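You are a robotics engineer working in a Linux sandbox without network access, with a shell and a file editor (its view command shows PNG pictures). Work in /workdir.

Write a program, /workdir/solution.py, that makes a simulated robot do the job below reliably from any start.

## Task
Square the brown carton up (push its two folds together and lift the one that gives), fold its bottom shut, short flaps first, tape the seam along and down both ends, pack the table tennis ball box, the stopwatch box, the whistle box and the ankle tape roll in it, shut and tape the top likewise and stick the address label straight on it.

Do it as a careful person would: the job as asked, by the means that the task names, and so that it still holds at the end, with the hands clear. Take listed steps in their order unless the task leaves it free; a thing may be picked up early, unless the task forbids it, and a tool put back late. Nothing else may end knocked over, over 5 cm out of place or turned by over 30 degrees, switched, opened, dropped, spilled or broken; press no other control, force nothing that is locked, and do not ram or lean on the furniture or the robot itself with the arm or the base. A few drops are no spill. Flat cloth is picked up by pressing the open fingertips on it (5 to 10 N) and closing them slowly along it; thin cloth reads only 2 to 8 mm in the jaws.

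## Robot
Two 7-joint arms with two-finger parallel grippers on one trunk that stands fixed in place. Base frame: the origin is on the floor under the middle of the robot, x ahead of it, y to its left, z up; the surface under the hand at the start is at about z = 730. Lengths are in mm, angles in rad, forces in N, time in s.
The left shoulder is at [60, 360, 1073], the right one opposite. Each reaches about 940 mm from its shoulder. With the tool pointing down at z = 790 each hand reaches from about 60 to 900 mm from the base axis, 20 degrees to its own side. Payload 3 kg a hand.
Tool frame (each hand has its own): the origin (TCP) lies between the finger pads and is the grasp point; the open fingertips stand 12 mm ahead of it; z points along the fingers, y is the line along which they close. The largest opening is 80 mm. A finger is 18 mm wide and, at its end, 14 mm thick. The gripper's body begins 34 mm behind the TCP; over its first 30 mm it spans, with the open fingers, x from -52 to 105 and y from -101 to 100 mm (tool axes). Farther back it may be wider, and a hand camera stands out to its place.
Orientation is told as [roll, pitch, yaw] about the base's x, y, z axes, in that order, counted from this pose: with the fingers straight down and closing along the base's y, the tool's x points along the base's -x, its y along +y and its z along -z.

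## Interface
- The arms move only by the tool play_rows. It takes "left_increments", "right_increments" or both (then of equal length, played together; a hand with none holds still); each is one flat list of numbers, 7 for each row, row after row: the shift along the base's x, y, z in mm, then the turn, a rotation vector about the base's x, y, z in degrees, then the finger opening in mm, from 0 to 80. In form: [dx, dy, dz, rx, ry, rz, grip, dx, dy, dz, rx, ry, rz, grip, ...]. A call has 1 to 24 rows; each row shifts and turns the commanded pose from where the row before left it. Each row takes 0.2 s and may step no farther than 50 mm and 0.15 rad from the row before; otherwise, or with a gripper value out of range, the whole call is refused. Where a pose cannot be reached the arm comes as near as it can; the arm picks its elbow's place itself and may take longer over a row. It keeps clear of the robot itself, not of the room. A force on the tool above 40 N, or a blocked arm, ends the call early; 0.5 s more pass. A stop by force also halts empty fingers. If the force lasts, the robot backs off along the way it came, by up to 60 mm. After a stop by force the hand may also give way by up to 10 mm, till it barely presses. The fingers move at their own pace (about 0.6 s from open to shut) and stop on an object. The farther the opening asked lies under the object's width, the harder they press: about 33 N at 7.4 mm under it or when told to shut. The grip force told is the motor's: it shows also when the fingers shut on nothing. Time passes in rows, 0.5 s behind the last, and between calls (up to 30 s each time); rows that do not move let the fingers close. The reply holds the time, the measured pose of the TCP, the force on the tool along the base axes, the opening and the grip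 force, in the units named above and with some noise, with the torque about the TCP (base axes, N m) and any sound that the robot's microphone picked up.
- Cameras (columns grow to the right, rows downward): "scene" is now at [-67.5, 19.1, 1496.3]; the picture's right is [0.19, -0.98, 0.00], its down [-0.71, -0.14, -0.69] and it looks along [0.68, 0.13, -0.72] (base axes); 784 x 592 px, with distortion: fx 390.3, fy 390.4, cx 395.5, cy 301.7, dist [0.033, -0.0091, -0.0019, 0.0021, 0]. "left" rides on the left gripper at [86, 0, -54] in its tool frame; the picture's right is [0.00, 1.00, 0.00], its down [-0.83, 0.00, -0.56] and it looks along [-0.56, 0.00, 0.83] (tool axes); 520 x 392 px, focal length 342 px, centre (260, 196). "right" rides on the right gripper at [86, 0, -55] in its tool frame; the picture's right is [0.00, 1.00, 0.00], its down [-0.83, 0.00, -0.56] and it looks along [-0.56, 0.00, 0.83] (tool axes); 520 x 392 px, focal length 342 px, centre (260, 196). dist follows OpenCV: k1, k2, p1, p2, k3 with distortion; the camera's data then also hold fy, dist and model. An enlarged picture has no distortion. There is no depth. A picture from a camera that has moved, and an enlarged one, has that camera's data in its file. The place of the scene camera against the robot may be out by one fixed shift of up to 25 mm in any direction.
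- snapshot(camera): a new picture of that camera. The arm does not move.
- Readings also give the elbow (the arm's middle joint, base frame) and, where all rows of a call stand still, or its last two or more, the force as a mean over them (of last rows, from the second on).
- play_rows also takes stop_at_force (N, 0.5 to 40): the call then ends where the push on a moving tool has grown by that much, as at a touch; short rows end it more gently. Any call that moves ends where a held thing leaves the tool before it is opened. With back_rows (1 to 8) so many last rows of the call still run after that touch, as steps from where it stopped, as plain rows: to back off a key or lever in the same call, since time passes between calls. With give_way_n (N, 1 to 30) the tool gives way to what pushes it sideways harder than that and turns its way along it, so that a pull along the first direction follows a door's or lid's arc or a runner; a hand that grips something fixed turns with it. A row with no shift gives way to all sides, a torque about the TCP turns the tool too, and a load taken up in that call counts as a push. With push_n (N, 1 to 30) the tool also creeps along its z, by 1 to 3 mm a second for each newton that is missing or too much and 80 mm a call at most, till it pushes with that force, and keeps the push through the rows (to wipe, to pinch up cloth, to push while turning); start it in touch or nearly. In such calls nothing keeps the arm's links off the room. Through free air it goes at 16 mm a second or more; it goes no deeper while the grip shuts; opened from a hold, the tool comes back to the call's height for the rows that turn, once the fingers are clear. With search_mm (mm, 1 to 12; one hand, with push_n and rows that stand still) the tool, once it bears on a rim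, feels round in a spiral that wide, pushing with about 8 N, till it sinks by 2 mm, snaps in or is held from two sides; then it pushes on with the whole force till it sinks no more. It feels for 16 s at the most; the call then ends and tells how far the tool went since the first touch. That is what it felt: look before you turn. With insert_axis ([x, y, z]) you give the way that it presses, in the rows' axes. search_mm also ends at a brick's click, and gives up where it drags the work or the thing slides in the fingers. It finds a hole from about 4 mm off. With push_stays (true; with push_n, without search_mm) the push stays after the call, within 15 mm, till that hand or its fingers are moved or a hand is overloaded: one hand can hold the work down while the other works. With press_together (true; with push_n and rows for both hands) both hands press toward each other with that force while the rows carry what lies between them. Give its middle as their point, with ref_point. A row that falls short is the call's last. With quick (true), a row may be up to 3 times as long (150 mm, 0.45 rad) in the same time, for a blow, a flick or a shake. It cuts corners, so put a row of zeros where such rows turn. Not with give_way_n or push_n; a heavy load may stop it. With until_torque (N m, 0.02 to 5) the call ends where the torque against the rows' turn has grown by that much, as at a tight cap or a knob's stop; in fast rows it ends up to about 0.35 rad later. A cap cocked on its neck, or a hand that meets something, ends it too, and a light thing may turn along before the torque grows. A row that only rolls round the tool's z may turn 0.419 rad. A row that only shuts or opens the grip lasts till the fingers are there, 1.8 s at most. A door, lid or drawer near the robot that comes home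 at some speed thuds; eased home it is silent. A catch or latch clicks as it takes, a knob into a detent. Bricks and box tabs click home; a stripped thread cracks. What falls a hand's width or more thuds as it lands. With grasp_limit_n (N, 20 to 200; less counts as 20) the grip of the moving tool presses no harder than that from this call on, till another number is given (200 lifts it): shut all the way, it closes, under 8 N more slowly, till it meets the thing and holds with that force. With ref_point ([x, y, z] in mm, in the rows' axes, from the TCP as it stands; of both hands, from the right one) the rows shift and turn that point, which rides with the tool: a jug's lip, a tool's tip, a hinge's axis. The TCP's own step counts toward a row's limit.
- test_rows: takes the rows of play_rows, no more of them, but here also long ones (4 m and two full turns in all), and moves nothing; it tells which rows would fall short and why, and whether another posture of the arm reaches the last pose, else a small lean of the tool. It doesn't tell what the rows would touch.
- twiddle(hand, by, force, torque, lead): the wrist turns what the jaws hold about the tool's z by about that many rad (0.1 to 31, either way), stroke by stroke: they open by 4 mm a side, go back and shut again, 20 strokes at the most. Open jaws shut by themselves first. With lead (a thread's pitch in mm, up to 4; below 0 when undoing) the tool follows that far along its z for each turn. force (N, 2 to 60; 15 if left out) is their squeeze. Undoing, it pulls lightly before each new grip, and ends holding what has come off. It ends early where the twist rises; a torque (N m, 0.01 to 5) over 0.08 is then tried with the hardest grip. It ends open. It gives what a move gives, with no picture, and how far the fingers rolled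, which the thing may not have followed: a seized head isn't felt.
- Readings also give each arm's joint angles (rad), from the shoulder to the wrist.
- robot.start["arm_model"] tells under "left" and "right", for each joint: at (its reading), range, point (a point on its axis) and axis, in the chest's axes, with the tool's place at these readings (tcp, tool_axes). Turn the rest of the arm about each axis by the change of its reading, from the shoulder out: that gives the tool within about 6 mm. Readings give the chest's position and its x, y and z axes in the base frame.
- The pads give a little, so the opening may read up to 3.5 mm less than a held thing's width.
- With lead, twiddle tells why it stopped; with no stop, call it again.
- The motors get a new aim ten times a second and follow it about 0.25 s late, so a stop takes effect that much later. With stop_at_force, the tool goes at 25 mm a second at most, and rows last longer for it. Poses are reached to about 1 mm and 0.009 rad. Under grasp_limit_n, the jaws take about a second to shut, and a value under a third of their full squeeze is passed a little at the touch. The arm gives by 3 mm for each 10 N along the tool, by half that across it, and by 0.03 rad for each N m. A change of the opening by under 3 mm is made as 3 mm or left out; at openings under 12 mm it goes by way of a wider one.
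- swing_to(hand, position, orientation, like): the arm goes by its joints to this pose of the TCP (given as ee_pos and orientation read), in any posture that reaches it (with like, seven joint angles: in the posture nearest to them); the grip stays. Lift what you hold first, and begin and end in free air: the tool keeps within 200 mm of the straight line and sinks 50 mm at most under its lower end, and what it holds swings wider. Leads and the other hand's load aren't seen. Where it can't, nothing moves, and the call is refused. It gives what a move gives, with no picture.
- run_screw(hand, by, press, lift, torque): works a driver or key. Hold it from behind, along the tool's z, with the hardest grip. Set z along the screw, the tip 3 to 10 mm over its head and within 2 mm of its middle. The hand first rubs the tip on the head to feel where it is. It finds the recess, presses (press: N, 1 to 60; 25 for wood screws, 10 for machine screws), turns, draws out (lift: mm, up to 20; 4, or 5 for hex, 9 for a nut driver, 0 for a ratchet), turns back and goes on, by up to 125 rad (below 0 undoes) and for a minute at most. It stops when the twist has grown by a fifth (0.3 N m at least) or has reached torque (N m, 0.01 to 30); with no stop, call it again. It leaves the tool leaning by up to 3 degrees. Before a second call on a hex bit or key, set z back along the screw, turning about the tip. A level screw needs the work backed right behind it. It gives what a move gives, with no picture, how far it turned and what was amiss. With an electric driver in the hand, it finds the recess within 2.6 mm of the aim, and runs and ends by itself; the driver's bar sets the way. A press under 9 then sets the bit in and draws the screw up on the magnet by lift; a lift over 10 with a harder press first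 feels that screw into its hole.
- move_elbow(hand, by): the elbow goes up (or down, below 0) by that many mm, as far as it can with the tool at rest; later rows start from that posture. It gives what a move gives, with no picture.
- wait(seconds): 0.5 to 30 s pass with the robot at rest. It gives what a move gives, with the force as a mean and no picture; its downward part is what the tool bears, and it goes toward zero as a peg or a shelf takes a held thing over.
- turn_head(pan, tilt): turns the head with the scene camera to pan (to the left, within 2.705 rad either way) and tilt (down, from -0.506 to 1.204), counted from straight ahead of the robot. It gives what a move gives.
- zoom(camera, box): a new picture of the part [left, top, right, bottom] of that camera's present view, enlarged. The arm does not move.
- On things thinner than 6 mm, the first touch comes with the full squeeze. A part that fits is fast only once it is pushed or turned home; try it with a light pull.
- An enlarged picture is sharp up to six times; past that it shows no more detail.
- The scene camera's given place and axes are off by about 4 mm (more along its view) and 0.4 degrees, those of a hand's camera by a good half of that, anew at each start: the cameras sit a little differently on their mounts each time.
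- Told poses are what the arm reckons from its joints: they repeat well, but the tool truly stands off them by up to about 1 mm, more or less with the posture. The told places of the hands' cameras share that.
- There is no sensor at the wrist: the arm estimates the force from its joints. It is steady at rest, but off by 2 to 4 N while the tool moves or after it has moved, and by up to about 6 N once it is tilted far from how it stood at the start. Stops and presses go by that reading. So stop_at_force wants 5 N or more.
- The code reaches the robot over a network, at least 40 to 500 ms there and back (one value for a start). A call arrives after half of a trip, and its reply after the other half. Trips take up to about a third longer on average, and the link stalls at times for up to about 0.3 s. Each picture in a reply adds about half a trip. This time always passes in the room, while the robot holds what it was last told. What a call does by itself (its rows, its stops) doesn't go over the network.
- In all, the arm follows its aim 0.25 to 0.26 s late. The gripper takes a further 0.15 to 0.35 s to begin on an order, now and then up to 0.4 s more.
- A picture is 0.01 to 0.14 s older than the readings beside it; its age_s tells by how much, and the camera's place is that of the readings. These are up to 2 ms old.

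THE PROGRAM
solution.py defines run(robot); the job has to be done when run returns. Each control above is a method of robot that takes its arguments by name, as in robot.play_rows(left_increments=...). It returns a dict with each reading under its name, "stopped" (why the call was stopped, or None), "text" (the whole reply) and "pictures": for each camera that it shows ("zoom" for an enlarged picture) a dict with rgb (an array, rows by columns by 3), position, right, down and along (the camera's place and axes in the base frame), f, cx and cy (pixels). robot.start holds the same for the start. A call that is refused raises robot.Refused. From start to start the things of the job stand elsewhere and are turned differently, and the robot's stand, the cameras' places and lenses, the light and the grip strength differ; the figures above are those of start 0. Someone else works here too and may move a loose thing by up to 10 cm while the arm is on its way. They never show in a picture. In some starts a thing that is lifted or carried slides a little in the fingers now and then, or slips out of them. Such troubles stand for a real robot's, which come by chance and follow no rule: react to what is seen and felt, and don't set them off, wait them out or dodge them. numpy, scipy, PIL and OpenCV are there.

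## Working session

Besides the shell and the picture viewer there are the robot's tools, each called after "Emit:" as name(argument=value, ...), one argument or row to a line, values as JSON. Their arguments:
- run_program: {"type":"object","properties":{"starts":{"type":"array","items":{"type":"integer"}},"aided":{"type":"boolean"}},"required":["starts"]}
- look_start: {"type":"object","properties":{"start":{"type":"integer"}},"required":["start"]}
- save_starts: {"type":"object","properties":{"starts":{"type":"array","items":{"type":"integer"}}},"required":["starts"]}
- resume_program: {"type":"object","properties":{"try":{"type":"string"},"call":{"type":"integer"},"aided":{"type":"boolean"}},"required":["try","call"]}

Start 0 reads:
t: 0.0
left_ee_pos: [434.4, 415.9, 1012.4]
left_orientation: [0.0, 0.0, 0.0]
left_force: [0.0, 0.0, 0.0]
left_torque: [0.0, 0.0, 0.0]
left_gripper_width: 80.0
left_finger_force: 0.0
left_joint angles: [-0.19, -0.445, 0.044, 2.688, 0.023, 0.899, -0.166]
left_elbow: [-0.1, 345.2, 1393.9]
right_ee_pos: [649.5, -108.1, 1063.6]
right_orientation: [0.0, 0.0, 0.0]
right_force: [0.0, 0.0, 0.0]
right_torque: [0.0, 0.0, 0.0]
right_gripper_width: 80.0
right_finger_force: 0.0
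right_joint angles: [0.337, 0.288, 0.077, 1.705, -0.024, 1.15, 0.419]
right_elbow: [216.9, -297.8, 1352.9]
chest position: [-0.0, -0.2, 1073.0]
chest axes: [[1.0, 0.0, 0.0], [0.0, 1.0, 0.0], [0.0, 0.0, 1.0]]
head pan, tilt: [0.195, 0.808]
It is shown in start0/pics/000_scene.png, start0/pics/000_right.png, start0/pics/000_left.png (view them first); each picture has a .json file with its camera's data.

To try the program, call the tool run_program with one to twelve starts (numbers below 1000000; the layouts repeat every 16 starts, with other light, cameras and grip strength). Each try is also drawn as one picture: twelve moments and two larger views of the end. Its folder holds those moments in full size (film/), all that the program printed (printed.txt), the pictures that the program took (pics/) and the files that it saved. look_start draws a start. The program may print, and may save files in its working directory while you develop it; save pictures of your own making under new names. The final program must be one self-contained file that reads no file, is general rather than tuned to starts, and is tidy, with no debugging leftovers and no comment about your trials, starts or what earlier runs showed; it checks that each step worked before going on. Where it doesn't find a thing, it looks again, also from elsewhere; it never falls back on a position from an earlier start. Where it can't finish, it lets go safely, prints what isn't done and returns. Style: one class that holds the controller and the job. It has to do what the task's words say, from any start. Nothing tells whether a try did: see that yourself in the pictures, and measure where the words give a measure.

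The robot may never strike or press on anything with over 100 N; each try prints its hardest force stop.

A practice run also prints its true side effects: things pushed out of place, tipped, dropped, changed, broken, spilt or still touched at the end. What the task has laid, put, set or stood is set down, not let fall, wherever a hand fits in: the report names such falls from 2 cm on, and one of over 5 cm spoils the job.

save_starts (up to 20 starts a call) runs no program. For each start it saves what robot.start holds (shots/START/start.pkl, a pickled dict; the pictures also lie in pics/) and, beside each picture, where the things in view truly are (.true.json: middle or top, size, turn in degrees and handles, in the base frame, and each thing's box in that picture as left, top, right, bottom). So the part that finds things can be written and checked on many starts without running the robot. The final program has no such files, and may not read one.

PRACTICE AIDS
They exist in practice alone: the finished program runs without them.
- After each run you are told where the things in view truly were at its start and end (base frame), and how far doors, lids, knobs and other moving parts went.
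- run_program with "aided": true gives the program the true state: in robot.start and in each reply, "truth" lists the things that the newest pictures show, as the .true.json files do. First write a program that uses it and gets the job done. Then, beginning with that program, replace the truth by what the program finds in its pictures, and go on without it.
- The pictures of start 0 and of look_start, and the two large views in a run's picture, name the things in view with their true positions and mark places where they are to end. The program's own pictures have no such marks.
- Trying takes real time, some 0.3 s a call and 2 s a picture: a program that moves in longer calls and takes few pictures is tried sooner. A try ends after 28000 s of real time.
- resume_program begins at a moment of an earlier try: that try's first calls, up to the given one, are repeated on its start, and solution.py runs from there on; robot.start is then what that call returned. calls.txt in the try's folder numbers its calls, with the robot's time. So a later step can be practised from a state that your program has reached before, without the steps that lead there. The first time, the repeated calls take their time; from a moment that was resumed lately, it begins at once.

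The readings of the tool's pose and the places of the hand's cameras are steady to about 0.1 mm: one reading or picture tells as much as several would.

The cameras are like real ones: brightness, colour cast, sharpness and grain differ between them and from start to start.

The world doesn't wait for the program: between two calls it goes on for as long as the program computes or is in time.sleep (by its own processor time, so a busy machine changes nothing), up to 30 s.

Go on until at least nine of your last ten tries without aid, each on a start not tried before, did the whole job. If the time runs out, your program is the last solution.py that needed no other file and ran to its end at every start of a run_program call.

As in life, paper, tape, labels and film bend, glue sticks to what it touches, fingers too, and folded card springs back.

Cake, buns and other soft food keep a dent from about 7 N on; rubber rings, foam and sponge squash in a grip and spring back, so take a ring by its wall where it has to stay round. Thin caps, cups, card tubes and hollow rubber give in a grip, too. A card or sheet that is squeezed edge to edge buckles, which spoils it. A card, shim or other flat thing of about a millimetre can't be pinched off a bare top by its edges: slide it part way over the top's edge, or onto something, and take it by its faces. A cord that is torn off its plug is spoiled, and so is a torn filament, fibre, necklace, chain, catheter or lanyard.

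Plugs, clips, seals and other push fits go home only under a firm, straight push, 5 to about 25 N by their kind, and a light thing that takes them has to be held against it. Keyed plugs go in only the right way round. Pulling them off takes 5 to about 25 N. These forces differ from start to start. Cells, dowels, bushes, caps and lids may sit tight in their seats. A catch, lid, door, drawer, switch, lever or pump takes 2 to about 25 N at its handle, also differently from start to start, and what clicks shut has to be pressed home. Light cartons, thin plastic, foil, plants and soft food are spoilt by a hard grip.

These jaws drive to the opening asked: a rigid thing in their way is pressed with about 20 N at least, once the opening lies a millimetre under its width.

```bash
cd /workdir; ls -laR . | head -50; cat start0/pics/*.json; nproc; free -g; python3 -V
```

```text
.:
total 16
drwxr-xr-x  4 agent agent 4096 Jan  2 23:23 .
drwxr-xr-x 22 root  root  4096 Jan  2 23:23 ..
drwxr-xr-x  2 agent agent 4096 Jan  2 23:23 pics
drwxr-xr-x  3 agent agent 4096 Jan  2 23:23 start0

./pics:
total 8
drwxr-xr-x 2 agent agent 4096 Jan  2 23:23 .
drwxr-xr-x 4 agent agent 4096 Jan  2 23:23 ..

./start0:
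total 12
drwxr-xr-x 3 agent agent 4096 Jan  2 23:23 .
drwxr-xr-x 4 agent agent 4096 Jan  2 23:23 ..
drwxr-xr-x 2 agent agent 4096 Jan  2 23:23 pics

./start0/pics:
total 1232
drwxr-xr-x 2 agent agent   4096 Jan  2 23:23 .
drwxr-xr-x 3 agent agent   4096 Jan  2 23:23 ..
-rw-r--r-- 1 agent agent    193 Jan  1  1970 000_left.json
-rw-r--r-- 1 agent agent 310193 Jan  1  1970 000_left.png
-rw-r--r-- 1 agent agent    195 Jan  1  1970 000_right.json
-rw-r--r-- 1 agent agent 248220 Jan  1  1970 000_right.png
-rw-r--r-- 1 agent agent    272 Jan  1  1970 000_scene.json
-rw-r--r-- 1 agent agent 678329 Jan  1  1970 000_scene.png
{"position": [348.1, 417.1, 1067.7], "right": [-0.0007, 1.0, 0.0002], "down": [0.8271, 0.0006, 0.5621], "along": [0.5621, 0.0005, -0.8271], "f": 342.2, "cx": 260.0, "cy": 196.0, "age_s": 0.129}{"position": [564.0, -107.4, 1118.2], "right": [-0.0006, 1.0, -0.0003], "down": [0.8275, 0.0007, 0.5616], "along": [0.5615, 0.0001, -0.8275], "f": 342.2, "cx": 260.0, "cy": 196.0, "age_s": 0.109}{"position": [-67.5, 19.1, 1496.3], "right": [0.1941, -0.981, 0.0], "down": [-0.7087, -0.1402, -0.6914], "along": [0.6783, 0.1342, -0.7224], "f": 390.3, "cx": 395.5, "cy": 301.7, "fy": 390.4, "dist": [0.033, -0.0091, -0.0019, 0.0021, 0], "model": "radial", "age_s": 0.128}2
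               total        used        free      shared  buff/cache   available
Mem:               3           0           3           0           0           3
Swap:              0           0           0
Python 3.13.15
```

View /workdir/start0/pics/000_scene.png

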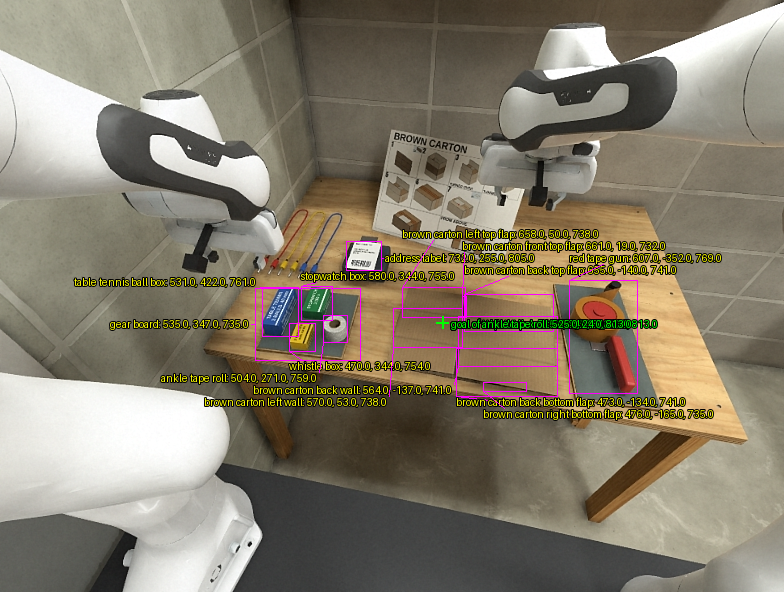

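View /workdir/start0/pics/000_right.png

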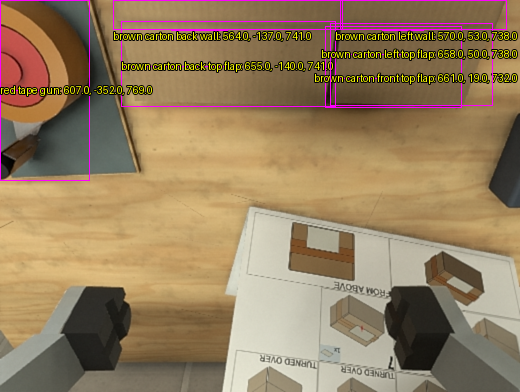

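View /workdir/start0/pics/000_left.png

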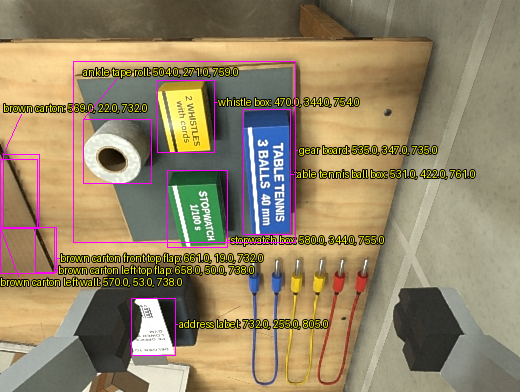

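Emit:
save_starts(
  starts=[0,1,2,3,4,5,6,7,8,9,10,11,12,13,14,15],
)

```text
shots/0: start.pkl, pics/000_scene.true.json, pics/000_right.true.json, pics/000_left.true.json
shots/1: start.pkl, pics/000_scene.true.json, pics/000_right.true.json, pics/000_left.true.json
shots/2: start.pkl, pics/000_scene.true.json, pics/000_right.true.json, pics/000_left.true.json
shots/3: start.pkl, pics/000_scene.true.json, pics/000_right.true.json, pics/000_left.true.json
shots/4: start.pkl, pics/000_scene.true.json, pics/000_right.true.json, pics/000_left.true.json
shots/5: start.pkl, pics/000_scene.true.json, pics/000_right.true.json, pics/000_left.true.json
shots/6: start.pkl, pics/000_scene.true.json, pics/000_right.true.json, pics/000_left.true.json
shots/7: start.pkl, pics/000_scene.true.json, pics/000_right.true.json, pics/000_left.true.json
shots/8: start.pkl, pics/000_scene.true.json, pics/000_right.true.json, pics/000_left.true.json
shots/9: start.pkl, pics/000_scene.true.json, pics/000_right.true.json, pics/000_left.true.json
shots/10: start.pkl, pics/000_scene.true.json, pics/000_right.true.json, pics/000_left.true.json
shots/11: start.pkl, pics/000_scene.true.json, pics/000_right.true.json, pics/000_left.true.json
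shots/12: start.pkl, pics/000_scene.true.json, pics/000_right.true.json, pics/000_left.true.json
shots/13: start.pkl, pics/000_scene.true.json, pics/000_right.true.json, pics/000_left.true.json
shots/14: start.pkl, pics/000_scene.true.json, pics/000_right.true.json, pics/000_left.true.json
shots/15: start.pkl, pics/000_scene.true.json, pics/000_right.true.json, pics/000_left.true.json
```

```bash
cd /workdir; ls -R shots/0; cat shots/0/pics/000_scene.true.json; echo; python3 -c "
import pickle
d=pickle.load(open('shots/0/start.pkl','rb'))
for k,v in d.items():
    if k=='pictures':
        for c,p in v.items(): print(c,{a:(b if a!='rgb' else b.shape) for a,b in p.items()})
    else: print(k,v)
"; pip list 2>/dev/null
```

```text
shots/0:
pics
start.pkl

shots/0/pics:
000_left.json
000_left.png
000_left.true.json
000_right.json
000_right.png
000_right.true.json
000_scene.json
000_scene.png
000_scene.true.json
{"time_s": 0.0, "things": [{"name": "brown carton", "centre": [569.0, 22.0, 732.0], "size": [220.0, 101.0, 4.0], "yaw": -92.0, "tilt": 0, "foot_top_z": [730.0, 733.0]}, {"name": "table tennis ball box", "centre": [531.0, 422.0, 761.0], "size": [125.0, 42.0, 42.0], "yaw": 3.0, "tilt": 0, "foot_top_z": [740.0, 782.0], "box": [262, 287, 298, 336]}, {"name": "brown carton inside", "top": [525.0, 24.0, 813.0], "size": [208.0, 148.0], "yaw": -92.0}, {"name": "stopwatch box", "centre": [580.0, 344.0, 755.0], "size": [85.0, 52.0, 30.0], "yaw": 3.0, "tilt": 0, "foot_top_z": [740.0, 770.0], "box": [301, 286, 332, 320]}, {"name": "whistle box", "centre": [470.0, 344.0, 754.0], "size": [60.0, 40.0, 28.0], "yaw": 3.0, "tilt": 0, "foot_top_z": [740.0, 768.0], "box": [289, 323, 315, 351]}, {"name": "ankle tape roll", "centre": [504.0, 271.0, 759.0], "size": [54.0, 54.0, 38.0], "yaw":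 3.0, "tilt": 0, "foot_top_z": [740.0, 778.0], "box": [323, 315, 347, 342]}, {"name": "address label", "centre": [732.0, 255.0, 805.0], "size": [76.0, 114.0, 0.0], "yaw": -88.0, "tilt": 0, "foot_top_z": [804.0, 806.0], "box": [346, 241, 381, 270]}, {"name": "gear board", "centre": [535.0, 347.0, 735.0], "size": [210.0, 210.0, 10.0], "yaw": 3.0, "tilt": 0, "foot_top_z": [730.0, 740.0], "box": [255, 288, 360, 360]}, {"name": "brown carton back top flap", "centre": [655.0, -140.0, 741.0], "handles": [[688.0, -141.0, 741.0]], "moves": "turns", "axis": [0.03, 1.0, 0.0], "pivot": [615.0, -139.0, 741.0], "now": 0.0, "shut_open": [90.0, 0.0], "box": [464, 294, 553, 331]}, {"name": "brown carton back wall", "centre": [564.0, -137.0, 741.0], "moves": "turns", "axis": [-1.0, 0.03, 0.0], "pivot": [561.0, -247.0, 739.0], "now": 178.0, "shut_open": [90.0, 0.0], "box": [458, 316, 557, 366]}, {"name": "brown carton front top flap", "centre": [661.0, 19.0, 732.0], "handles": [[693.0, 18.0, 732.0]], "moves": "turns", "axis": [-0.03, -1.0, 0.0], "pivot": [620.0, 21.0, 732.0], "now": 0.0, "shut_open": [90.0, 0.0], "box": [462, 296, 466, 317]}, {"name": "brown carton left top flap", "centre": [658.0, 50.0, 738.0], "handles": [[690.0, 49.0, 738.0]], "moves": "turns", "axis": [0.03, 1.0, -0.03], "pivot": [617.0, 51.0, 738.0], "now": 0.0, "shut_open": [90.0, 0.0], "box": [402, 287, 465, 317]}, {"name": "brown carton back bottom flap", "centre": [473.0, -134.0, 741.0], "handles": [[439.0, -169.0, 741.0]], "moves": "turns", "axis": [-0.03, -1.0, 0.0], "pivot": [514.0, -136.0, 741.0], "now": 0.0, "shut_open": [90.0, 0.0], "box": [456, 348, 557, 396]}, {"name": "brown carton left wall", "centre": [570.0, 53.0, 738.0], "moves": "turns", "axis": [-1.0, 0.03, 0.0], "pivot": [568.0, -27.0, 739.0], "now":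 2.0, "shut_open": [90.0, 0.0], "box": [393, 308, 462, 347]}, {"name": "brown carton right bottom flap", "centre": [476.0, -165.0, 735.0], "handles": [[444.0, -138.0, 734.0]], "moves": "turns", "axis": [0.03, 1.0, -0.03], "pivot": [516.0, -166.0, 735.0], "now": -0.0, "shut_open": [90.0, 0.0], "box": [483, 382, 526, 391]}, {"name": "red tape gun", "centre": [607.0, -352.0, 769.0], "size": [307.0, 125.0, 58.0], "yaw": 3.0, "tilt": 0, "foot_top_z": [740.0, 798.0], "handles": [[515.0, -373.0, 769.0]], "box": [569, 280, 637, 393]}]}
stopped None
text t: 0.0
left_ee_pos: [434.4, 415.9, 1012.4]
left_orientation: [0.0, 0.0, 0.0]
left_force: [0.0, 0.0, 0.0]
left_torque: [0.0, 0.0, 0.0]
left_gripper_width: 80.0
left_finger_force: 0.0
left_joint angles: [-0.19, -0.445, 0.044, 2.688, 0.023, 0.899, -0.166]
left_elbow: [-0.1, 345.2, 1393.9]
right_ee_pos: [649.5, -108.1, 1063.6]
right_orientation: [0.0, 0.0, 0.0]
right_force: [0.0, 0.0, 0.0]
right_torque: [0.0, 0.0, 0.0]
right_gripper_width: 80.0
right_finger_force: 0.0
right_joint angles: [0.337, 0.288, 0.077, 1.705, -0.024, 1.15, 0.419]
right_elbow: [216.9, -297.8, 1352.9]
chest position: [-0.0, -0.2, 1073.0]
chest axes: [[1.0, 0.0, 0.0], [0.0, 1.0, 0.0], [0.0, 0.0, 1.0]]
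head pan, tilt: [0.195, 0.808]
t 0.0
left_ee_pos [434.4, 415.9, 1012.4]
left_orientation [0.0, 0.0, 0.0]
left_force [0.0, 0.0, 0.0]
left_torque [0.0, 0.0, 0.0]
left_gripper_width 80.0
left_finger_force 0.0
left_joint angles [-0.19, -0.445, 0.044, 2.688, 0.023, 0.899, -0.166]
left_elbow [-0.1, 345.2, 1393.9]
right_ee_pos [649.5, -108.1, 1063.6]
right_orientation [0.0, 0.0, 0.0]
right_force [0.0, 0.0, 0.0]
right_torque [0.0, 0.0, 0.0]
right_gripper_width 80.0
right_finger_force 0.0
right_joint angles [0.337, 0.288, 0.077, 1.705, -0.024, 1.15, 0.419]
right_elbow [216.9, -297.8, 1352.9]
chest position [-0.0, -0.2, 1073.0]
chest axes [[1.0, 0.0, 0.0], [0.0, 1.0, 0.0], [0.0, 0.0, 1.0]]
head pan, tilt [0.195, 0.808]
scene {'position': array([ -67.5,   19.1, 1496.3]), 'right': array([ 0.1941, -0.981 ,  0.    ]), 'down': array([-0.7087, -0.1402, -0.6914]), 'along': array([ 0.6783,  0.1342, -0.7224]), 'f': 390.3, 'cx': 395.5, 'cy': 301.7, 'fy': 390.4, 'dist': array([ 0.033 , -0.0091, -0.0019,  0.0021,  0.    ]), 'model': 'radial', 'age_s': 0.128, 'rgb': (592, 784, 3)}
right {'position': array([ 564. , -107.4, 1118.2]), 'right': array([-6.e-04,  1.e+00, -3.e-04]), 'down': array([8.275e-01, 7.000e-04, 5.616e-01]), 'along': array([ 5.615e-01,  1.000e-04, -8.275e-01]), 'f': 342.2, 'cx': 260.0, 'cy': 196.0, 'age_s': 0.109, 'rgb': (392, 520, 3)}
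left {'position': array([ 348.1,  417.1, 1067.7]), 'right': array([-7.e-04,  1.e+00,  2.e-04]), 'down': array([8.271e-01, 6.000e-04, 5.621e-01]), 'along': array([ 5.621e-01,  5.000e-04, -8.271e-01]), 'f': 342.2, 'cx': 260.0, 'cy': 196.0, 'age_s': 0.129, 'rgb': (392, 520, 3)}
arm_model {'left': {'at': [-0.19076, -0.44593, 0.04311, 2.68728, 0.02339, 0.89954, -0.1665], 'range': [[-2.86234, 2.86234], [-1.72788, 1.72788], [-2.86234, 2.86234], [0.10472, 3.03687], [-2.86234, 2.86234], [-0.57596, 3.12414], [-3.64774, 2.07694]], 'point': [[60.0, 360.0, 0.0], [60.0, 360.0, 0.0], [-73.8, 334.2, 285.1], [-0.1, 344.8, 320.6], [347.4, 401.3, 146.6], [347.4, 401.3, 146.6], [434.2, 415.9, 39.6]], 'axis': [[0.0, 0.0, -1.0], [-0.1896, 0.9819, 0.0], [0.4234, 0.0818, -0.9022], [-0.1513, 0.9883, 0.0186], [-0.7725, -0.13, 0.6216], [-0.1658, 0.9862, 0.0002], [-0.0005, -0.0003, 1.0]], 'slides': [False, False, False, False, False, False, False], 'tcp': [434.3, 415.9, -60.4], 'tool_axes': [[-1.0, 0.0, -0.0005], [0.0, 1.0, 0.0003], [0.0005, 0.0003, -1.0]]}, 'right': {'at': [0.33632, 0.2885, 0.07645, 1.70449, -0.02391, 1.14982, 0.41905], 'range': [[-2.86234, 2.86234], [-1.72788, 1.72788], [-2.86234, 2.86234], [0.10472, 3.03687], [-2.86234, 2.86234], [-0.57596, 3.12414], [-3.64774, 2.07694]], 'point': [[60.0, -360.0, 0.0], [60.0, -360.0, 0.0], [144.9, -330.3, 302.9], [217.2, -298.4, 279.5], [568.9, -143.8, 197.8], [568.9, -143.8, 197.8], [649.3, -108.0, 90.8]], 'axis': [[0.0, 0.0, 1.0], [-0.33, 0.944, 0.0], [0.2685, 0.0939, 0.9587], [-0.3981, 0.9171, 0.0217], [0.8336, 0.3715, -0.4088], [-0.4071, 0.9134, -0.0001], [-0.0001, -0.0001, -1.0]], 'slides': [False, False, False, False, False, False, False], 'tcp': [649.3, -108.0, -9.2], 'tool_axes': [[-1.0, -0.0003, 0.0001], [-0.0003, 1.0, -0.0001], [-0.0001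, -0.0001, -1.0]]}}
```

```bash
cd /workdir; mkdir -p v; python3 -c "
from PIL import Image
for g in range(4):
    im=Image.new('RGB',(1568,1184))
    for i in range(4):
        im.paste(Image.open(f'shots/{g*4+i}/pics/000_scene.png'),((i%2)*784,(i//2)*592))
    im.save(f'v/starts{g}.png')
"
```

```text
(no output)
```

View /workdir/v/starts0.png

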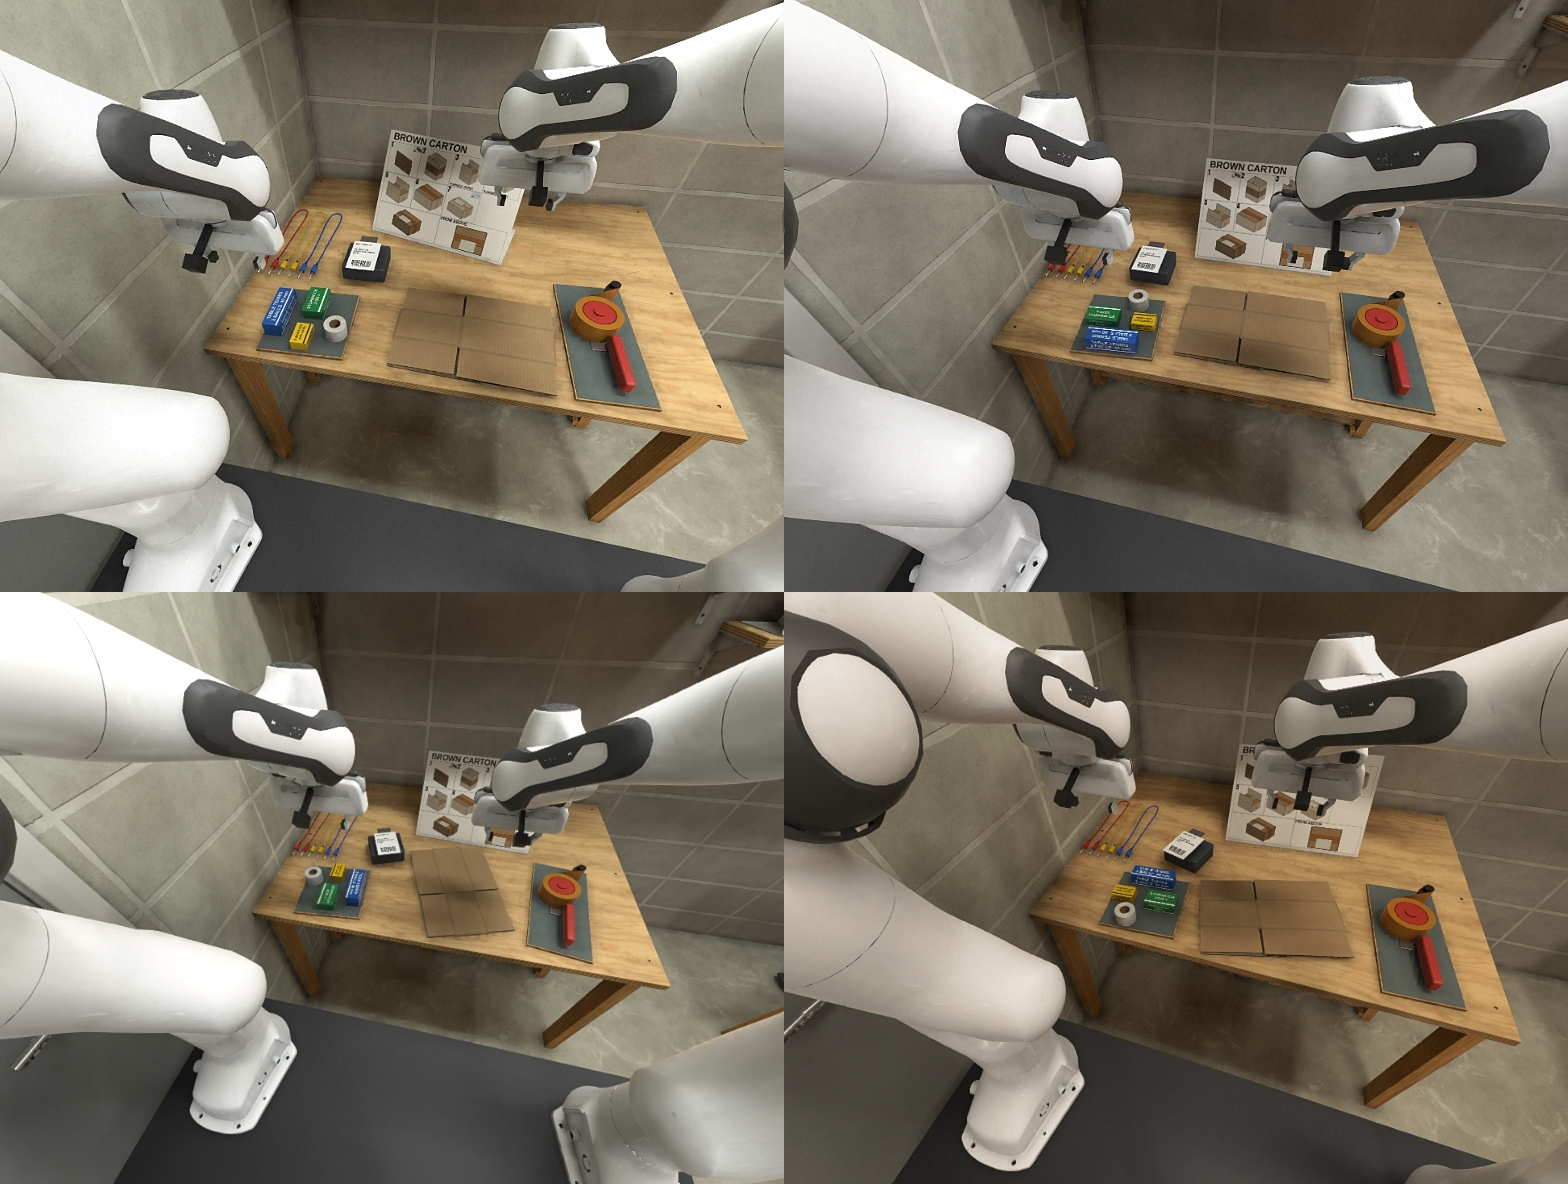

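```bash
cd /workdir; python3 -c "
import json,pickle
for s in range(16):
    th={}
    for c in ['scene','left','right']:
        for t in json.load(open(f'shots/{s}/pics/000_{c}.true.json'))['things']: th[t['name']]=t
    d=pickle.load(open(f'shots/{s}/start.pkl','rb'))
    print('--',s,d['left_ee_pos'],d['right_ee_pos'],d['chest position'],d['pictures']['scene']['position'],d['pictures']['scene']['f'],d['head pan, tilt'])
    o=''
    for n in ['brown carton','brown carton inside','address label','gear board','red tape gun']:
        t=th.get(n)
        if t: o+=f\"{n[-6:]} {[int(x) for x in t.get('centre',t.get('top'))]} {[int(x) for x in t['size']]} y{t['yaw']} t{t.get('tilt')}; \"
    print(o)
    for n in ['brown carton back wall','brown carton left wall','brown carton right wall']:
        t=th.get(n)
        if t: print('   ',n[13:],t['centre'],t['axis'],t['pivot'],t['now'],end='')
    print()
"; python3 -c "import cv2,scipy,numpy;print(cv2.__version__,scipy.__version__,numpy.__version__)"; python3 -c "import mujoco"; python3 -c "import matplotlib"; which gcc g++ ffmpeg
```

```text
-- 0 [434.4, 415.9, 1012.4] [649.5, -108.1, 1063.6] [-0.0, -0.2, 1073.0] [ -67.5   19.1 1496.3] 390.3 [0.195, 0.808]
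carton [569, 22, 732] [220, 101, 4] y-92.0 t0; inside [525, 24, 813] [208, 148] y-92.0 tNone;  label [732, 255, 805] [76, 114, 0] y-88.0 t0;  board [535, 347, 735] [210, 210, 10] y3.0 t0; pe gun [607, -352, 769] [307, 125, 58] y3.0 t0; 
    back wall [564.0, -137.0, 741.0] [-1.0, 0.03, 0.0] [561.0, -247.0, 739.0] 178.0    left wall [570.0, 53.0, 738.0] [-1.0, 0.03, 0.0] [568.0, -27.0, 739.0] 2.0
-- 1 [491.6, 328.3, 1037.1] [535.7, -108.7, 1066.7] [-0.0, 0.0, 1073.0] [ -65.5   22.5 1500.4] 385.1 [0.223, 0.766]
carton [658, 55, 732] [220, 101, 4] y-90.0 t0; inside [613, 55, 813] [208, 148] y-90.0 tNone;  label [797, 295, 805] [76, 114, 0] y-90.0 t0;  board [589, 321, 735] [210, 210, 10] y95.0 t0; pe gun [661, -335, 769] [307, 125, 58] y0.0 t0; 
    back wall [658.0, -105.0, 741.0] [-1.0, 0.0, 0.0] [658.0, -215.0, 739.0] 178.0    left wall [658.0, 85.0, 738.0] [-1.0, 0.0, 0.0] [658.0, 5.0, 739.0] 2.0
-- 2 [462.8, 289.5, 1072.2] [572.4, -137.2, 1007.7] [-0.1, 0.1, 1072.9] [ -70.8   19.5 1491.9] 302.3 [0.206, 0.853]
carton [566, -68, 732] [220, 101, 4] y17.0 t0; inside [579, -111, 813] [208, 148] y17.0 tNone;  label [735, 213, 805] [76, 114, 0] y-68.0 t0;  board [543, 349, 735] [210, 210, 10] y-175.0 t0; pe gun [617, -356, 769] [307, 125, 58] y-8.0 t0; 
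    back wall [719.0, -21.0, 741.0] [0.3, -0.95, 0.0] [824.0, 12.0, 739.0] 178.0    left wall [537.0, -77.0, 738.0] [0.3, -0.95, 0.0] [614.0, -54.0, 739.0] 2.0
-- 3 [513.7, 414.1, 1054.5] [598.8, -11.5, 1076.1] [0.1, -0.1, 1073.0] [ -70.7   28.8 1495.2] 354.5 [0.298, 0.819]
carton [573, 62, 732] [220, 101, 4] y-75.0 t0; inside [530, 51, 813] [208, 148] y-75.0 tNone;  label [736, 272, 805] [76, 114, 0] y-108.0 t0;  board [539, 322, 735] [210, 210, 10] y-86.0 t0; 
    back wall [614.0, -92.0, 741.0] [-0.97, -0.25, 0.0] [642.0, -199.0, 739.0] 178.0    left wall [565.0, 91.0, 738.0] [-0.97, -0.25, 0.0] [586.0, 14.0, 739.0] 2.0
-- 4 [330.6, 451.8, 1076.4] [409.4, 32.7, 1061.4] [-0.0, -0.1, 1073.1] [ -86.3   42.6 1483.8] 294.1 [0.501, 0.941]
carton [410, 133, 732] [220, 101, 4] y-94.0 t0; inside [365, 136, 813] [208, 148] y-94.0 tNone;  label [589, 260, 805] [76, 114, 0] y-70.0 t0;  board [399, 401, 735] [210, 210, 10] y85.0 t0; 
    back wall [400.0, -27.0, 741.0] [-1.0, 0.06, 0.0] [393.0, -136.0, 739.0] 178.0    left wall [412.0, 163.0, 738.0] [-1.0, 0.06, 0.0] [407.0, 83.0, 739.0] 2.0
-- 5 [397.5, 329.9, 1063.6] [551.6, -95.1, 1051.2] [0.2, 0.1, 1073.2] [ -66.1   14.2 1497. ] 330.1 [0.143, 0.799]
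carton [608, 5, 732] [220, 101, 4] y-90.0 t0; inside [563, 5, 813] [208, 148] y-90.0 tNone;  label [747, 245, 805] [76, 114, 0] y-90.0 t0; 
    back wall [608.0, -155.0, 741.0] [-1.0, 0.0, 0.0] [608.0, -265.0, 739.0] 178.0    left wall [608.0, 35.0, 738.0] [-1.0, 0.0, 0.0] [608.0, -45.0, 739.0] 2.0
-- 6 [470.9, 389.1, 1027.8] [482.8, -41.7, 998.0] [-0.1, 0.2, 1072.9] [ -69.4   23.3 1494.9] 379.2 [0.243, 0.822]
carton [555, 57, 732] [220, 101, 4] y-71.0 t0; inside [512, 43, 813] [208, 148] y-71.0 tNone;  label [759, 338, 805] [76, 114, 0] y-110.0 t0;  board [552, 356, 735] [210, 210, 10] y-99.0 t0; 
    back wall [607.0, -93.0, 741.0] [-0.94, -0.33, 0.0] [644.0, -197.0, 739.0] 178.0    left wall [545.0, 86.0, 738.0] [-0.94, -0.33, 0.0] [571.0, 10.0, 739.0] 2.0
-- 7 [466.4, 459.9, 974.6] [478.5, -78.5, 1026.2] [-0.1, 0.1, 1073.1] [ -71.7   27.6 1493.4] 406.4 [0.29, 0.838]
inside [491, 46, 813] [208, 148] y-80.0 tNone;  label [671, 261, 805] [76, 114, 0] y-90.0 t0;  board [443, 300, 735] [210, 210, 10] y-95.0 t0; 
    back wall [562.0, -104.0, 741.0] [-0.98, -0.17, 0.0] [582.0, -212.0, 739.0] 178.0
-- 8 [576.2, 304.8, 1065.1] [634.9, -151.6, 1042.3] [0.1, -0.0, 1073.1] [ -65.5    8.7 1497. ] 394.2 [0.089, 0.801]
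carton [594, -109, 732] [220, 101, 4] y-2.0 t0; inside [593, -154, 813] [208, 148] y-2.0 tNone;  label [748, 200, 805] [76, 114, 0] y-92.0 t0;  board [569, 260, 735] [210, 210, 10] y-83.0 t0; 
    back wall [754.0, -114.0, 741.0] [-0.03, -1.0, 0.0] [864.0, -117.0, 739.0] 178.0    left wall [564.0, -109.0, 738.0] [-0.03, -1.0, 0.0] [644.0, -111.0, 739.0] 2.0
-- 9 [439.2, 283.2, 1047.5] [677.9, -146.6, 1031.2] [0.2, 0.2, 1073.0] [ -69.8    3.3 1490.5] 293.6 [0.035, 0.867]
carton [555, -15, 732] [220, 101, 4] y-71.0 t0; inside [513, -30, 813] [208, 148] y-71.0 tNone;  label [716, 197, 805] [76, 114, 0] y-89.0 t0;  board [543, 256, 735] [210, 210, 10] y-91.0 t0; pe gun [622, -405, 769] [307, 125, 58] y-4.0 t0; 
    back wall [608.0, -166.0, 741.0] [-0.94, -0.33, 0.0] [645.0, -270.0, 739.0] 178.0    left wall [545.0, 13.0, 738.0] [-0.94, -0.33, 0.0] [572.0, -62.0, 739.0] 2.0
-- 10 [525.5, 395.5, 1027.2] [655.3, -44.4, 1041.0] [0.1, -0.0, 1072.9] [ -65.3   25.7 1501.9] 357.0 [0.255, 0.752]
carton [700, 93, 732] [220, 101, 4] y-103.0 t0; inside [657, 102, 813] [208, 148] y-103.0 tNone;  label [797, 303, 805] [76, 114, 0] y-68.0 t0;  board [603, 392, 735] [210, 210, 10] y-4.0 t0; 
    back wall [665.0, -63.0, 741.0] [-0.98, 0.22, 0.0] [641.0, -171.0, 739.0] 178.0    left wall [707.0, 122.0, 738.0] [-0.98, 0.22, 0.0] [689.0, 44.0, 739.0] 2.0
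-- 11 [503.6, 439.4, 973.5] [407.4, -51.2, 1075.3] [0.0, 0.2, 1073.1] [ -71.    26.9 1493.9] 352.5 [0.281, 0.833]
inside [529, 40, 813] [208, 148] y-83.0 tNone;  label [699, 309, 805] [76, 114, 0] y-107.0 t0;  board [491, 303, 735] [210, 210, 10] y-91.0 t0; 

-- 12 [598.2, 361.1, 1045.9] [536.3, -132.9, 1024.7] [-0.0, 0.1, 1073.1] [ -62.2   10.1 1502.3] 358.2 [0.099, 0.747]
carton [673, 5, 732] [220, 101, 4] y-99.0 t0; inside [629, 12, 813] [208, 148] y-99.0 tNone;  label [842, 263, 805] [76, 114, 0] y-96.0 t0;  board [658, 260, 735] [210, 210, 10] y-90.0 t0; 
    back wall [649.0, -153.0, 741.0] [-0.99, 0.15, 0.0] [633.0, -262.0, 739.0] 178.0    left wall [678.0, 35.0, 738.0] [-0.99, 0.15, 0.0] [666.0, -44.0, 739.0] 2.0
-- 13 [551.9, 296.7, 977.3] [550.2, -179.2, 1070.2] [0.1, -0.1, 1073.0] [ -69.4    1.8 1490.9] 332.3 [0.019, 0.862]
carton [575, -24, 732] [220, 101, 4] y-104.0 t0; inside [532, -13, 813] [208, 148] y-104.0 tNone;  label [745, 231, 805] [76, 114, 0] y-104.0 t0;  board [549, 228, 735] [210, 210, 10] y-86.0 t0; 
    back wall [536.0, -179.0, 741.0] [-0.97, 0.25, 0.0] [508.0, -285.0, 739.0] 178.0
-- 14 [423.2, 425.3, 1045.7] [590.5, 39.5, 1027.2] [0.2, -0.1, 1073.1] [ -67.7   24.4 1497.8] 401.0 [0.248, 0.792]
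carton [631, 143, 732] [220, 101, 4] y-82.0 t0; inside [586, 136, 813] [208, 148] y-82.0 tNone;  label [771, 297, 805] [76, 114, 0] y-66.0 t0; 
    back wall [654.0, -16.0, 741.0] [-0.99, -0.14, 0.0] [669.0, -124.0, 739.0] 178.0    left wall [626.0, 172.0, 738.0] [-0.99, -0.14, 0.0] [638.0, 93.0, 739.0] 2.0
-- 15 [425.3, 374.1, 997.2] [644.3, -24.8, 971.0] [0.1, 0.0, 1072.9] [ -74.2   22.8 1488.5] 385.6 [0.248, 0.888]
carton [458, 56, 732] [220, 101, 4] y-90.0 t0; inside [414, 56, 813] [208, 148] y-90.0 tNone;  label [608, 295, 805] [76, 114, 0] y-75.0 t0;  board [390, 288, 735] [210, 210, 10] y-90.0 t0; 
    back wall [458.0, -104.0, 741.0] [-1.0, 0.0, 0.0] [458.0, -214.0, 739.0] 178.0    left wall [458.0, 86.0, 738.0] [-1.0, 0.0, 0.0] [458.0, 6.0, 739.0] 2.0
4.12.0 1.16.1 2.3.5Traceback (most recent call last):
  File "<string>", line 1, in <module>
    import matplotlib
ModuleNotFoundError: No module named 'matplotlib'
which: no gcc in (/usr/local/sbin:/usr/local/bin:/usr/sbin:/usr/bin:/sbin:/bin)
which: no g++ in (/usr/local/sbin:/usr/local/bin:/usr/sbin:/usr/bin:/sbin:/bin)
which: no ffmpeg in (/usr/local/sbin:/usr/local/bin:/usr/sbin:/usr/bin:/sbin:/bin)
```

```bash
cd /workdir; cat > top.py <<'E'
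import pickle,numpy as np,cv2
def proj(p,P):
    d=np.asarray(P,float)-np.array(p['position'])
    z=d@np.array(p['along']);x=d@np.array(p['right'])/z;y=d@np.array(p['down'])/z
    if p.get('dist') is not None:
        k1,k2,p1,p2,k3=p['dist'];r=x*x+y*y;k=1+k1*r+k2*r*r+k3*r**3
        x,y=x*k+2*p1*x*y+p2*(r+2*x*x),y*k+p1*(r+2*y*y)+2*p2*x*y
    return np.stack([p['f']*x+p['cx'],p.get('fy',p['f'])*y+p['cy']],-1)
def top(p,z=735,x0=300,x1=1200,y0=-700,y1=700,s=3.):
    X,Y=np.meshgrid(np.arange(x1,x0,-s),np.arange(y1,y0,-s),indexing='ij')
    uv=proj(p,np.stack([X,Y,X*0+z],-1)).astype(np.float32)
    return cv2.remap(p['rgb'],uv[...,0],uv[...,1],cv2.INTER_LINEAR)
if __name__=='__main__':
    ims=[top(pickle.load(open(f'shots/{s}/start.pkl','rb'))['pictures']['scene']) for s in range(16)]
    cv2.imwrite('v/tops.png',np.vstack([np.hstack(ims[i*4:i*4+4]) for i in range(4)])[...,::-1])
E
python3 top.py
```

```text
(no output)
```

View /workdir/v/tops.png

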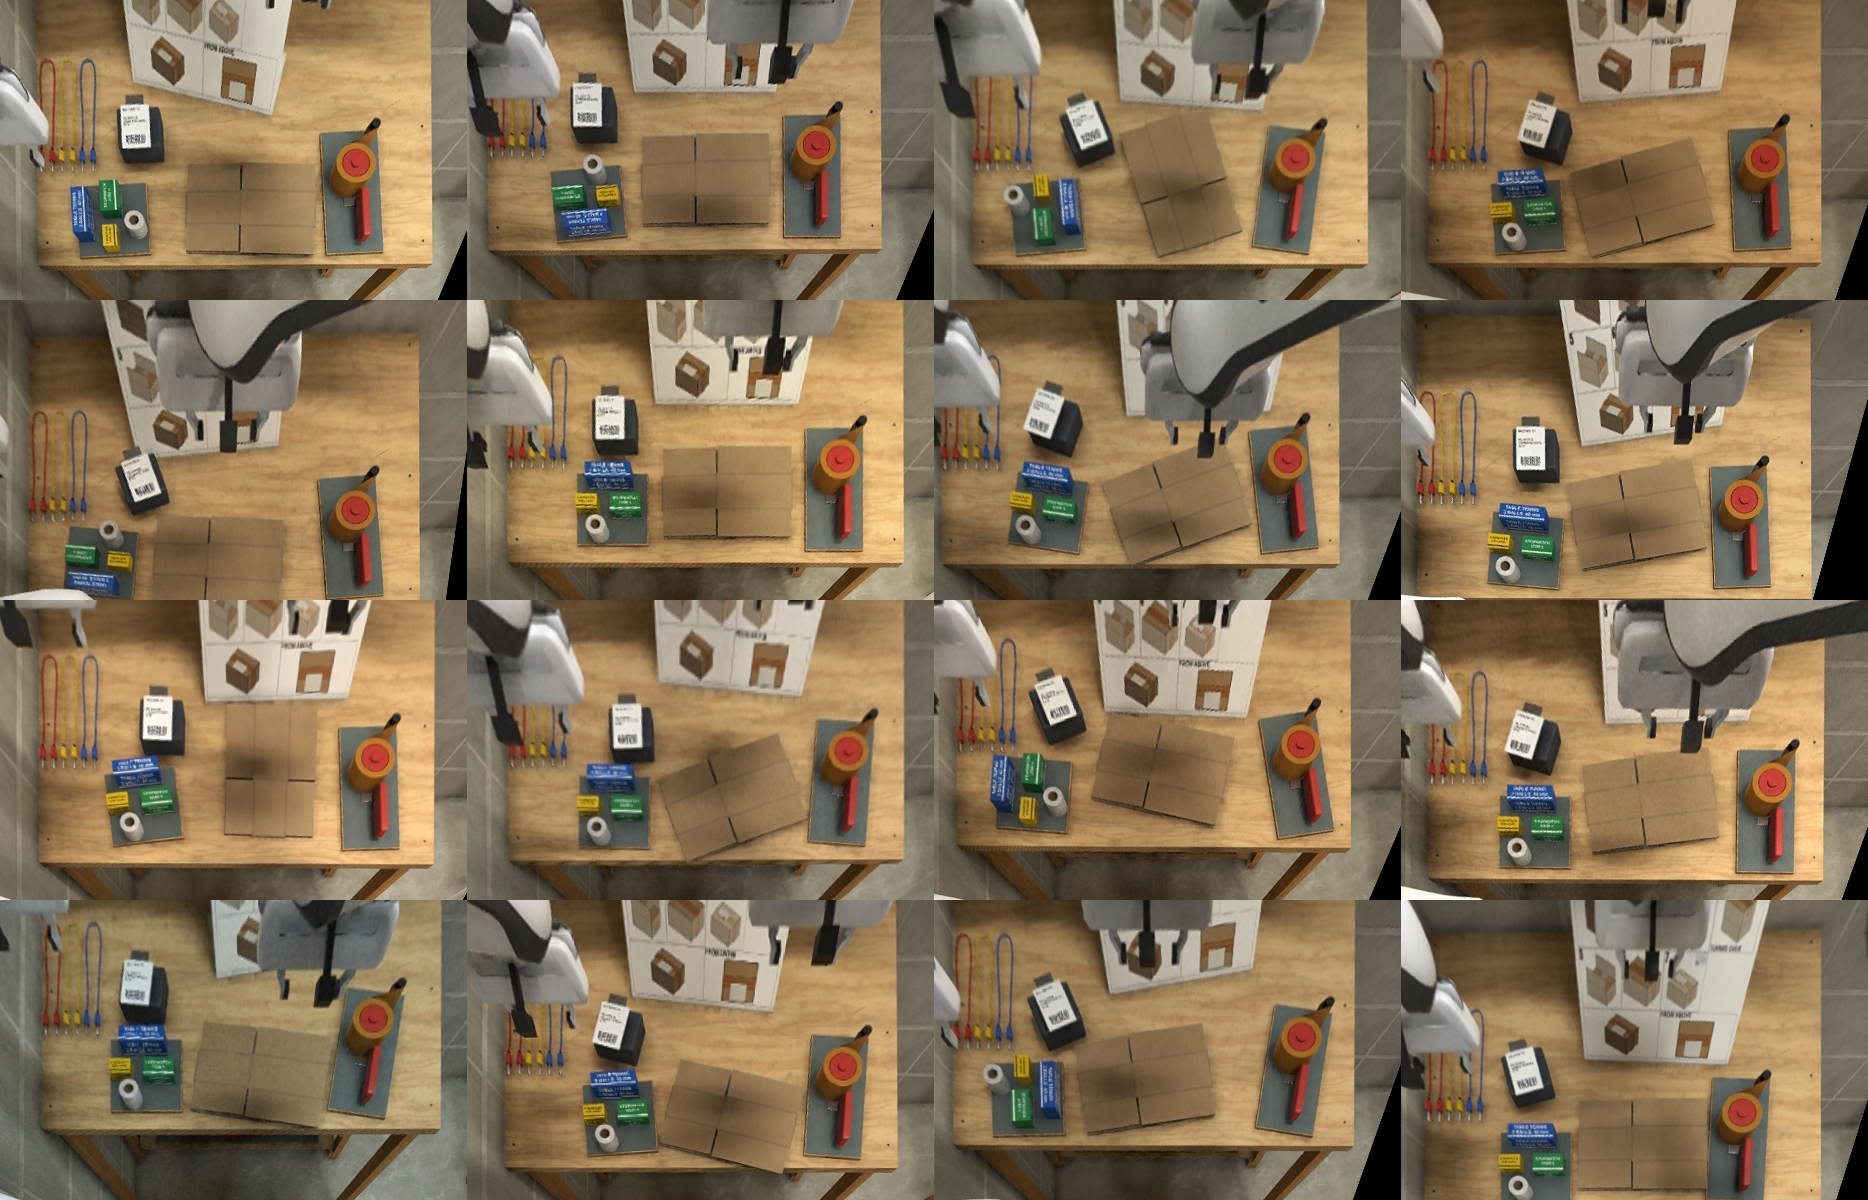

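```bash
cd /workdir; cat > base.py <<'E'
import json, pickle, time
import numpy as np, cv2
from scipy.spatial.transform import Rotation as Rot
DOWN=np.diag([-1.,1.,-1.])
def unit(v):
    v=np.asarray(v,float);return v/np.linalg.norm(v)
def rot(axis,deg):
    if isinstance(axis,str): axis={'x':(1,0,0),'y':(0,1,0),'z':(0,0,1)}[axis]
    return Rot.from_rotvec(unit(axis)*np.radians(deg)).as_matrix()
def frame(z,y):
    z=unit(z);y=np.asarray(y,float);y=unit(y-z*(y@z));return np.column_stack([np.cross(y,z),y,z])
class B:
    def __init__(s,robot):
        s.r=robot;s.last=robot.start;s.n=0
        s.g={h:float(np.clip(robot.start[h+'_gripper_width'],0,80)) for h in('left','right')}
    def pos(s,h): return np.array(s.last[h+'_ee_pos'],float)
    def R(s,h): return Rot.from_euler('xyz',s.last[h+'_orientation']).as_matrix()@DOWN
    def rows(s,h,p,R,g,n):
        d=(np.array(p)-s.pos(h))/n;w=np.degrees(Rot.from_matrix(R@s.R(h).T).as_rotvec())/n
        return [[*d,*w,g]]*n
    def move(s,h,p=None,R=None,g=None,v=40,**kw):
        p=s.pos(h) if p is None else np.array(p,float);R=s.R(h) if R is None else R
        if g is not None:s.g[h]=g
        n=int(max(1,np.ceil(np.linalg.norm(p-s.pos(h))/v),np.ceil(Rot.from_matrix(R@s.R(h).T).magnitude()/.14)))
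        rows=s.rows(h,p,R,s.g[h],n)
        for i in range(0,n,24):
            s.last=s.r.play_rows(**{h+'_increments':[float(x) for r in rows[i:i+24] for x in r]},**kw)
            if s.last['stopped']: print('STOP',s.last['stopped']);break
        print(h,'->',p.round(1),'err',(s.pos(h)-p).round(1),round(np.degrees(Rot.from_matrix(R@s.R(h).T).magnitude()),1),'F',s.last[h+'_force'],'w',s.last[h+'_gripper_width'])
    def save(s,name,pic):
        cv2.imwrite(name+'.png',pic['rgb'][...,::-1]);pickle.dump(pic,open(name+'.pkl','wb'))
E
cat base.py > solution.py; cat >> solution.py <<'E'
def proj(p,P):
    d=np.asarray(P,float)-np.array(p['position'])
    z=d@np.array(p['along']);x=d@np.array(p['right'])/z;y=d@np.array(p['down'])/z
    return np.stack([p['f']*x+p['cx'],p['f']*y+p['cy']],-1)
def run(robot):
    import os
    print(os.getcwd())
    b=B(robot)
    print(json.dumps(robot.start.get('truth'))[:300])
    b.move('right',[450,-450,1100])
    print(b.last['text']); print(list(b.last), list(b.last['pictures']))
    r=robot.snapshot(camera='scene');p=r['pictures']['scene']
    print(r['text'])
    r=robot.zoom(camera='scene',box=[360,120,560,270]);print(r['text'],{k:v for k,v in r['pictures']['zoom'].items() if k!='rgb'})
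    robot.zoom(camera='scene',box=[520,270,700,405])
    robot.zoom(camera='scene',box=[310,215,430,305])
    b.move('right',[700,-30,1000],rot('y',-35)@DOWN);robot.snapshot(camera='right')
    robot.zoom(camera='right',box=[130,60,390,256])
    b.move('right',[600,-350,900],DOWN);robot.snapshot(camera='right')
    b.move('right',[720,-370,850],rot('y',25)@DOWN);robot.snapshot(camera='right')
    b.move('right',[690,-290,830],rot('z',-80)@DOWN);robot.snapshot(camera='right')
    b.move('right',[690,-430,900],DOWN)
    b.move('right',[690,-450,830],rot('z',80)@DOWN);robot.snapshot(camera='right')
    b.move('left',[700,255,900],DOWN);robot.snapshot(camera='left')
    b.move('left',[730,170,850],rot('z',80)@DOWN);robot.snapshot(camera='left')
    b.move('left',[570,170,800],rot('z',-80)@DOWN);robot.snapshot(camera='left')
    b.move('left',[380,60,800],DOWN);robot.snapshot(camera='left')
    b.move('left',[380,90,770],rot('y',-25)@DOWN);robot.snapshot(camera='left')
E
```

```text
(no output)
```

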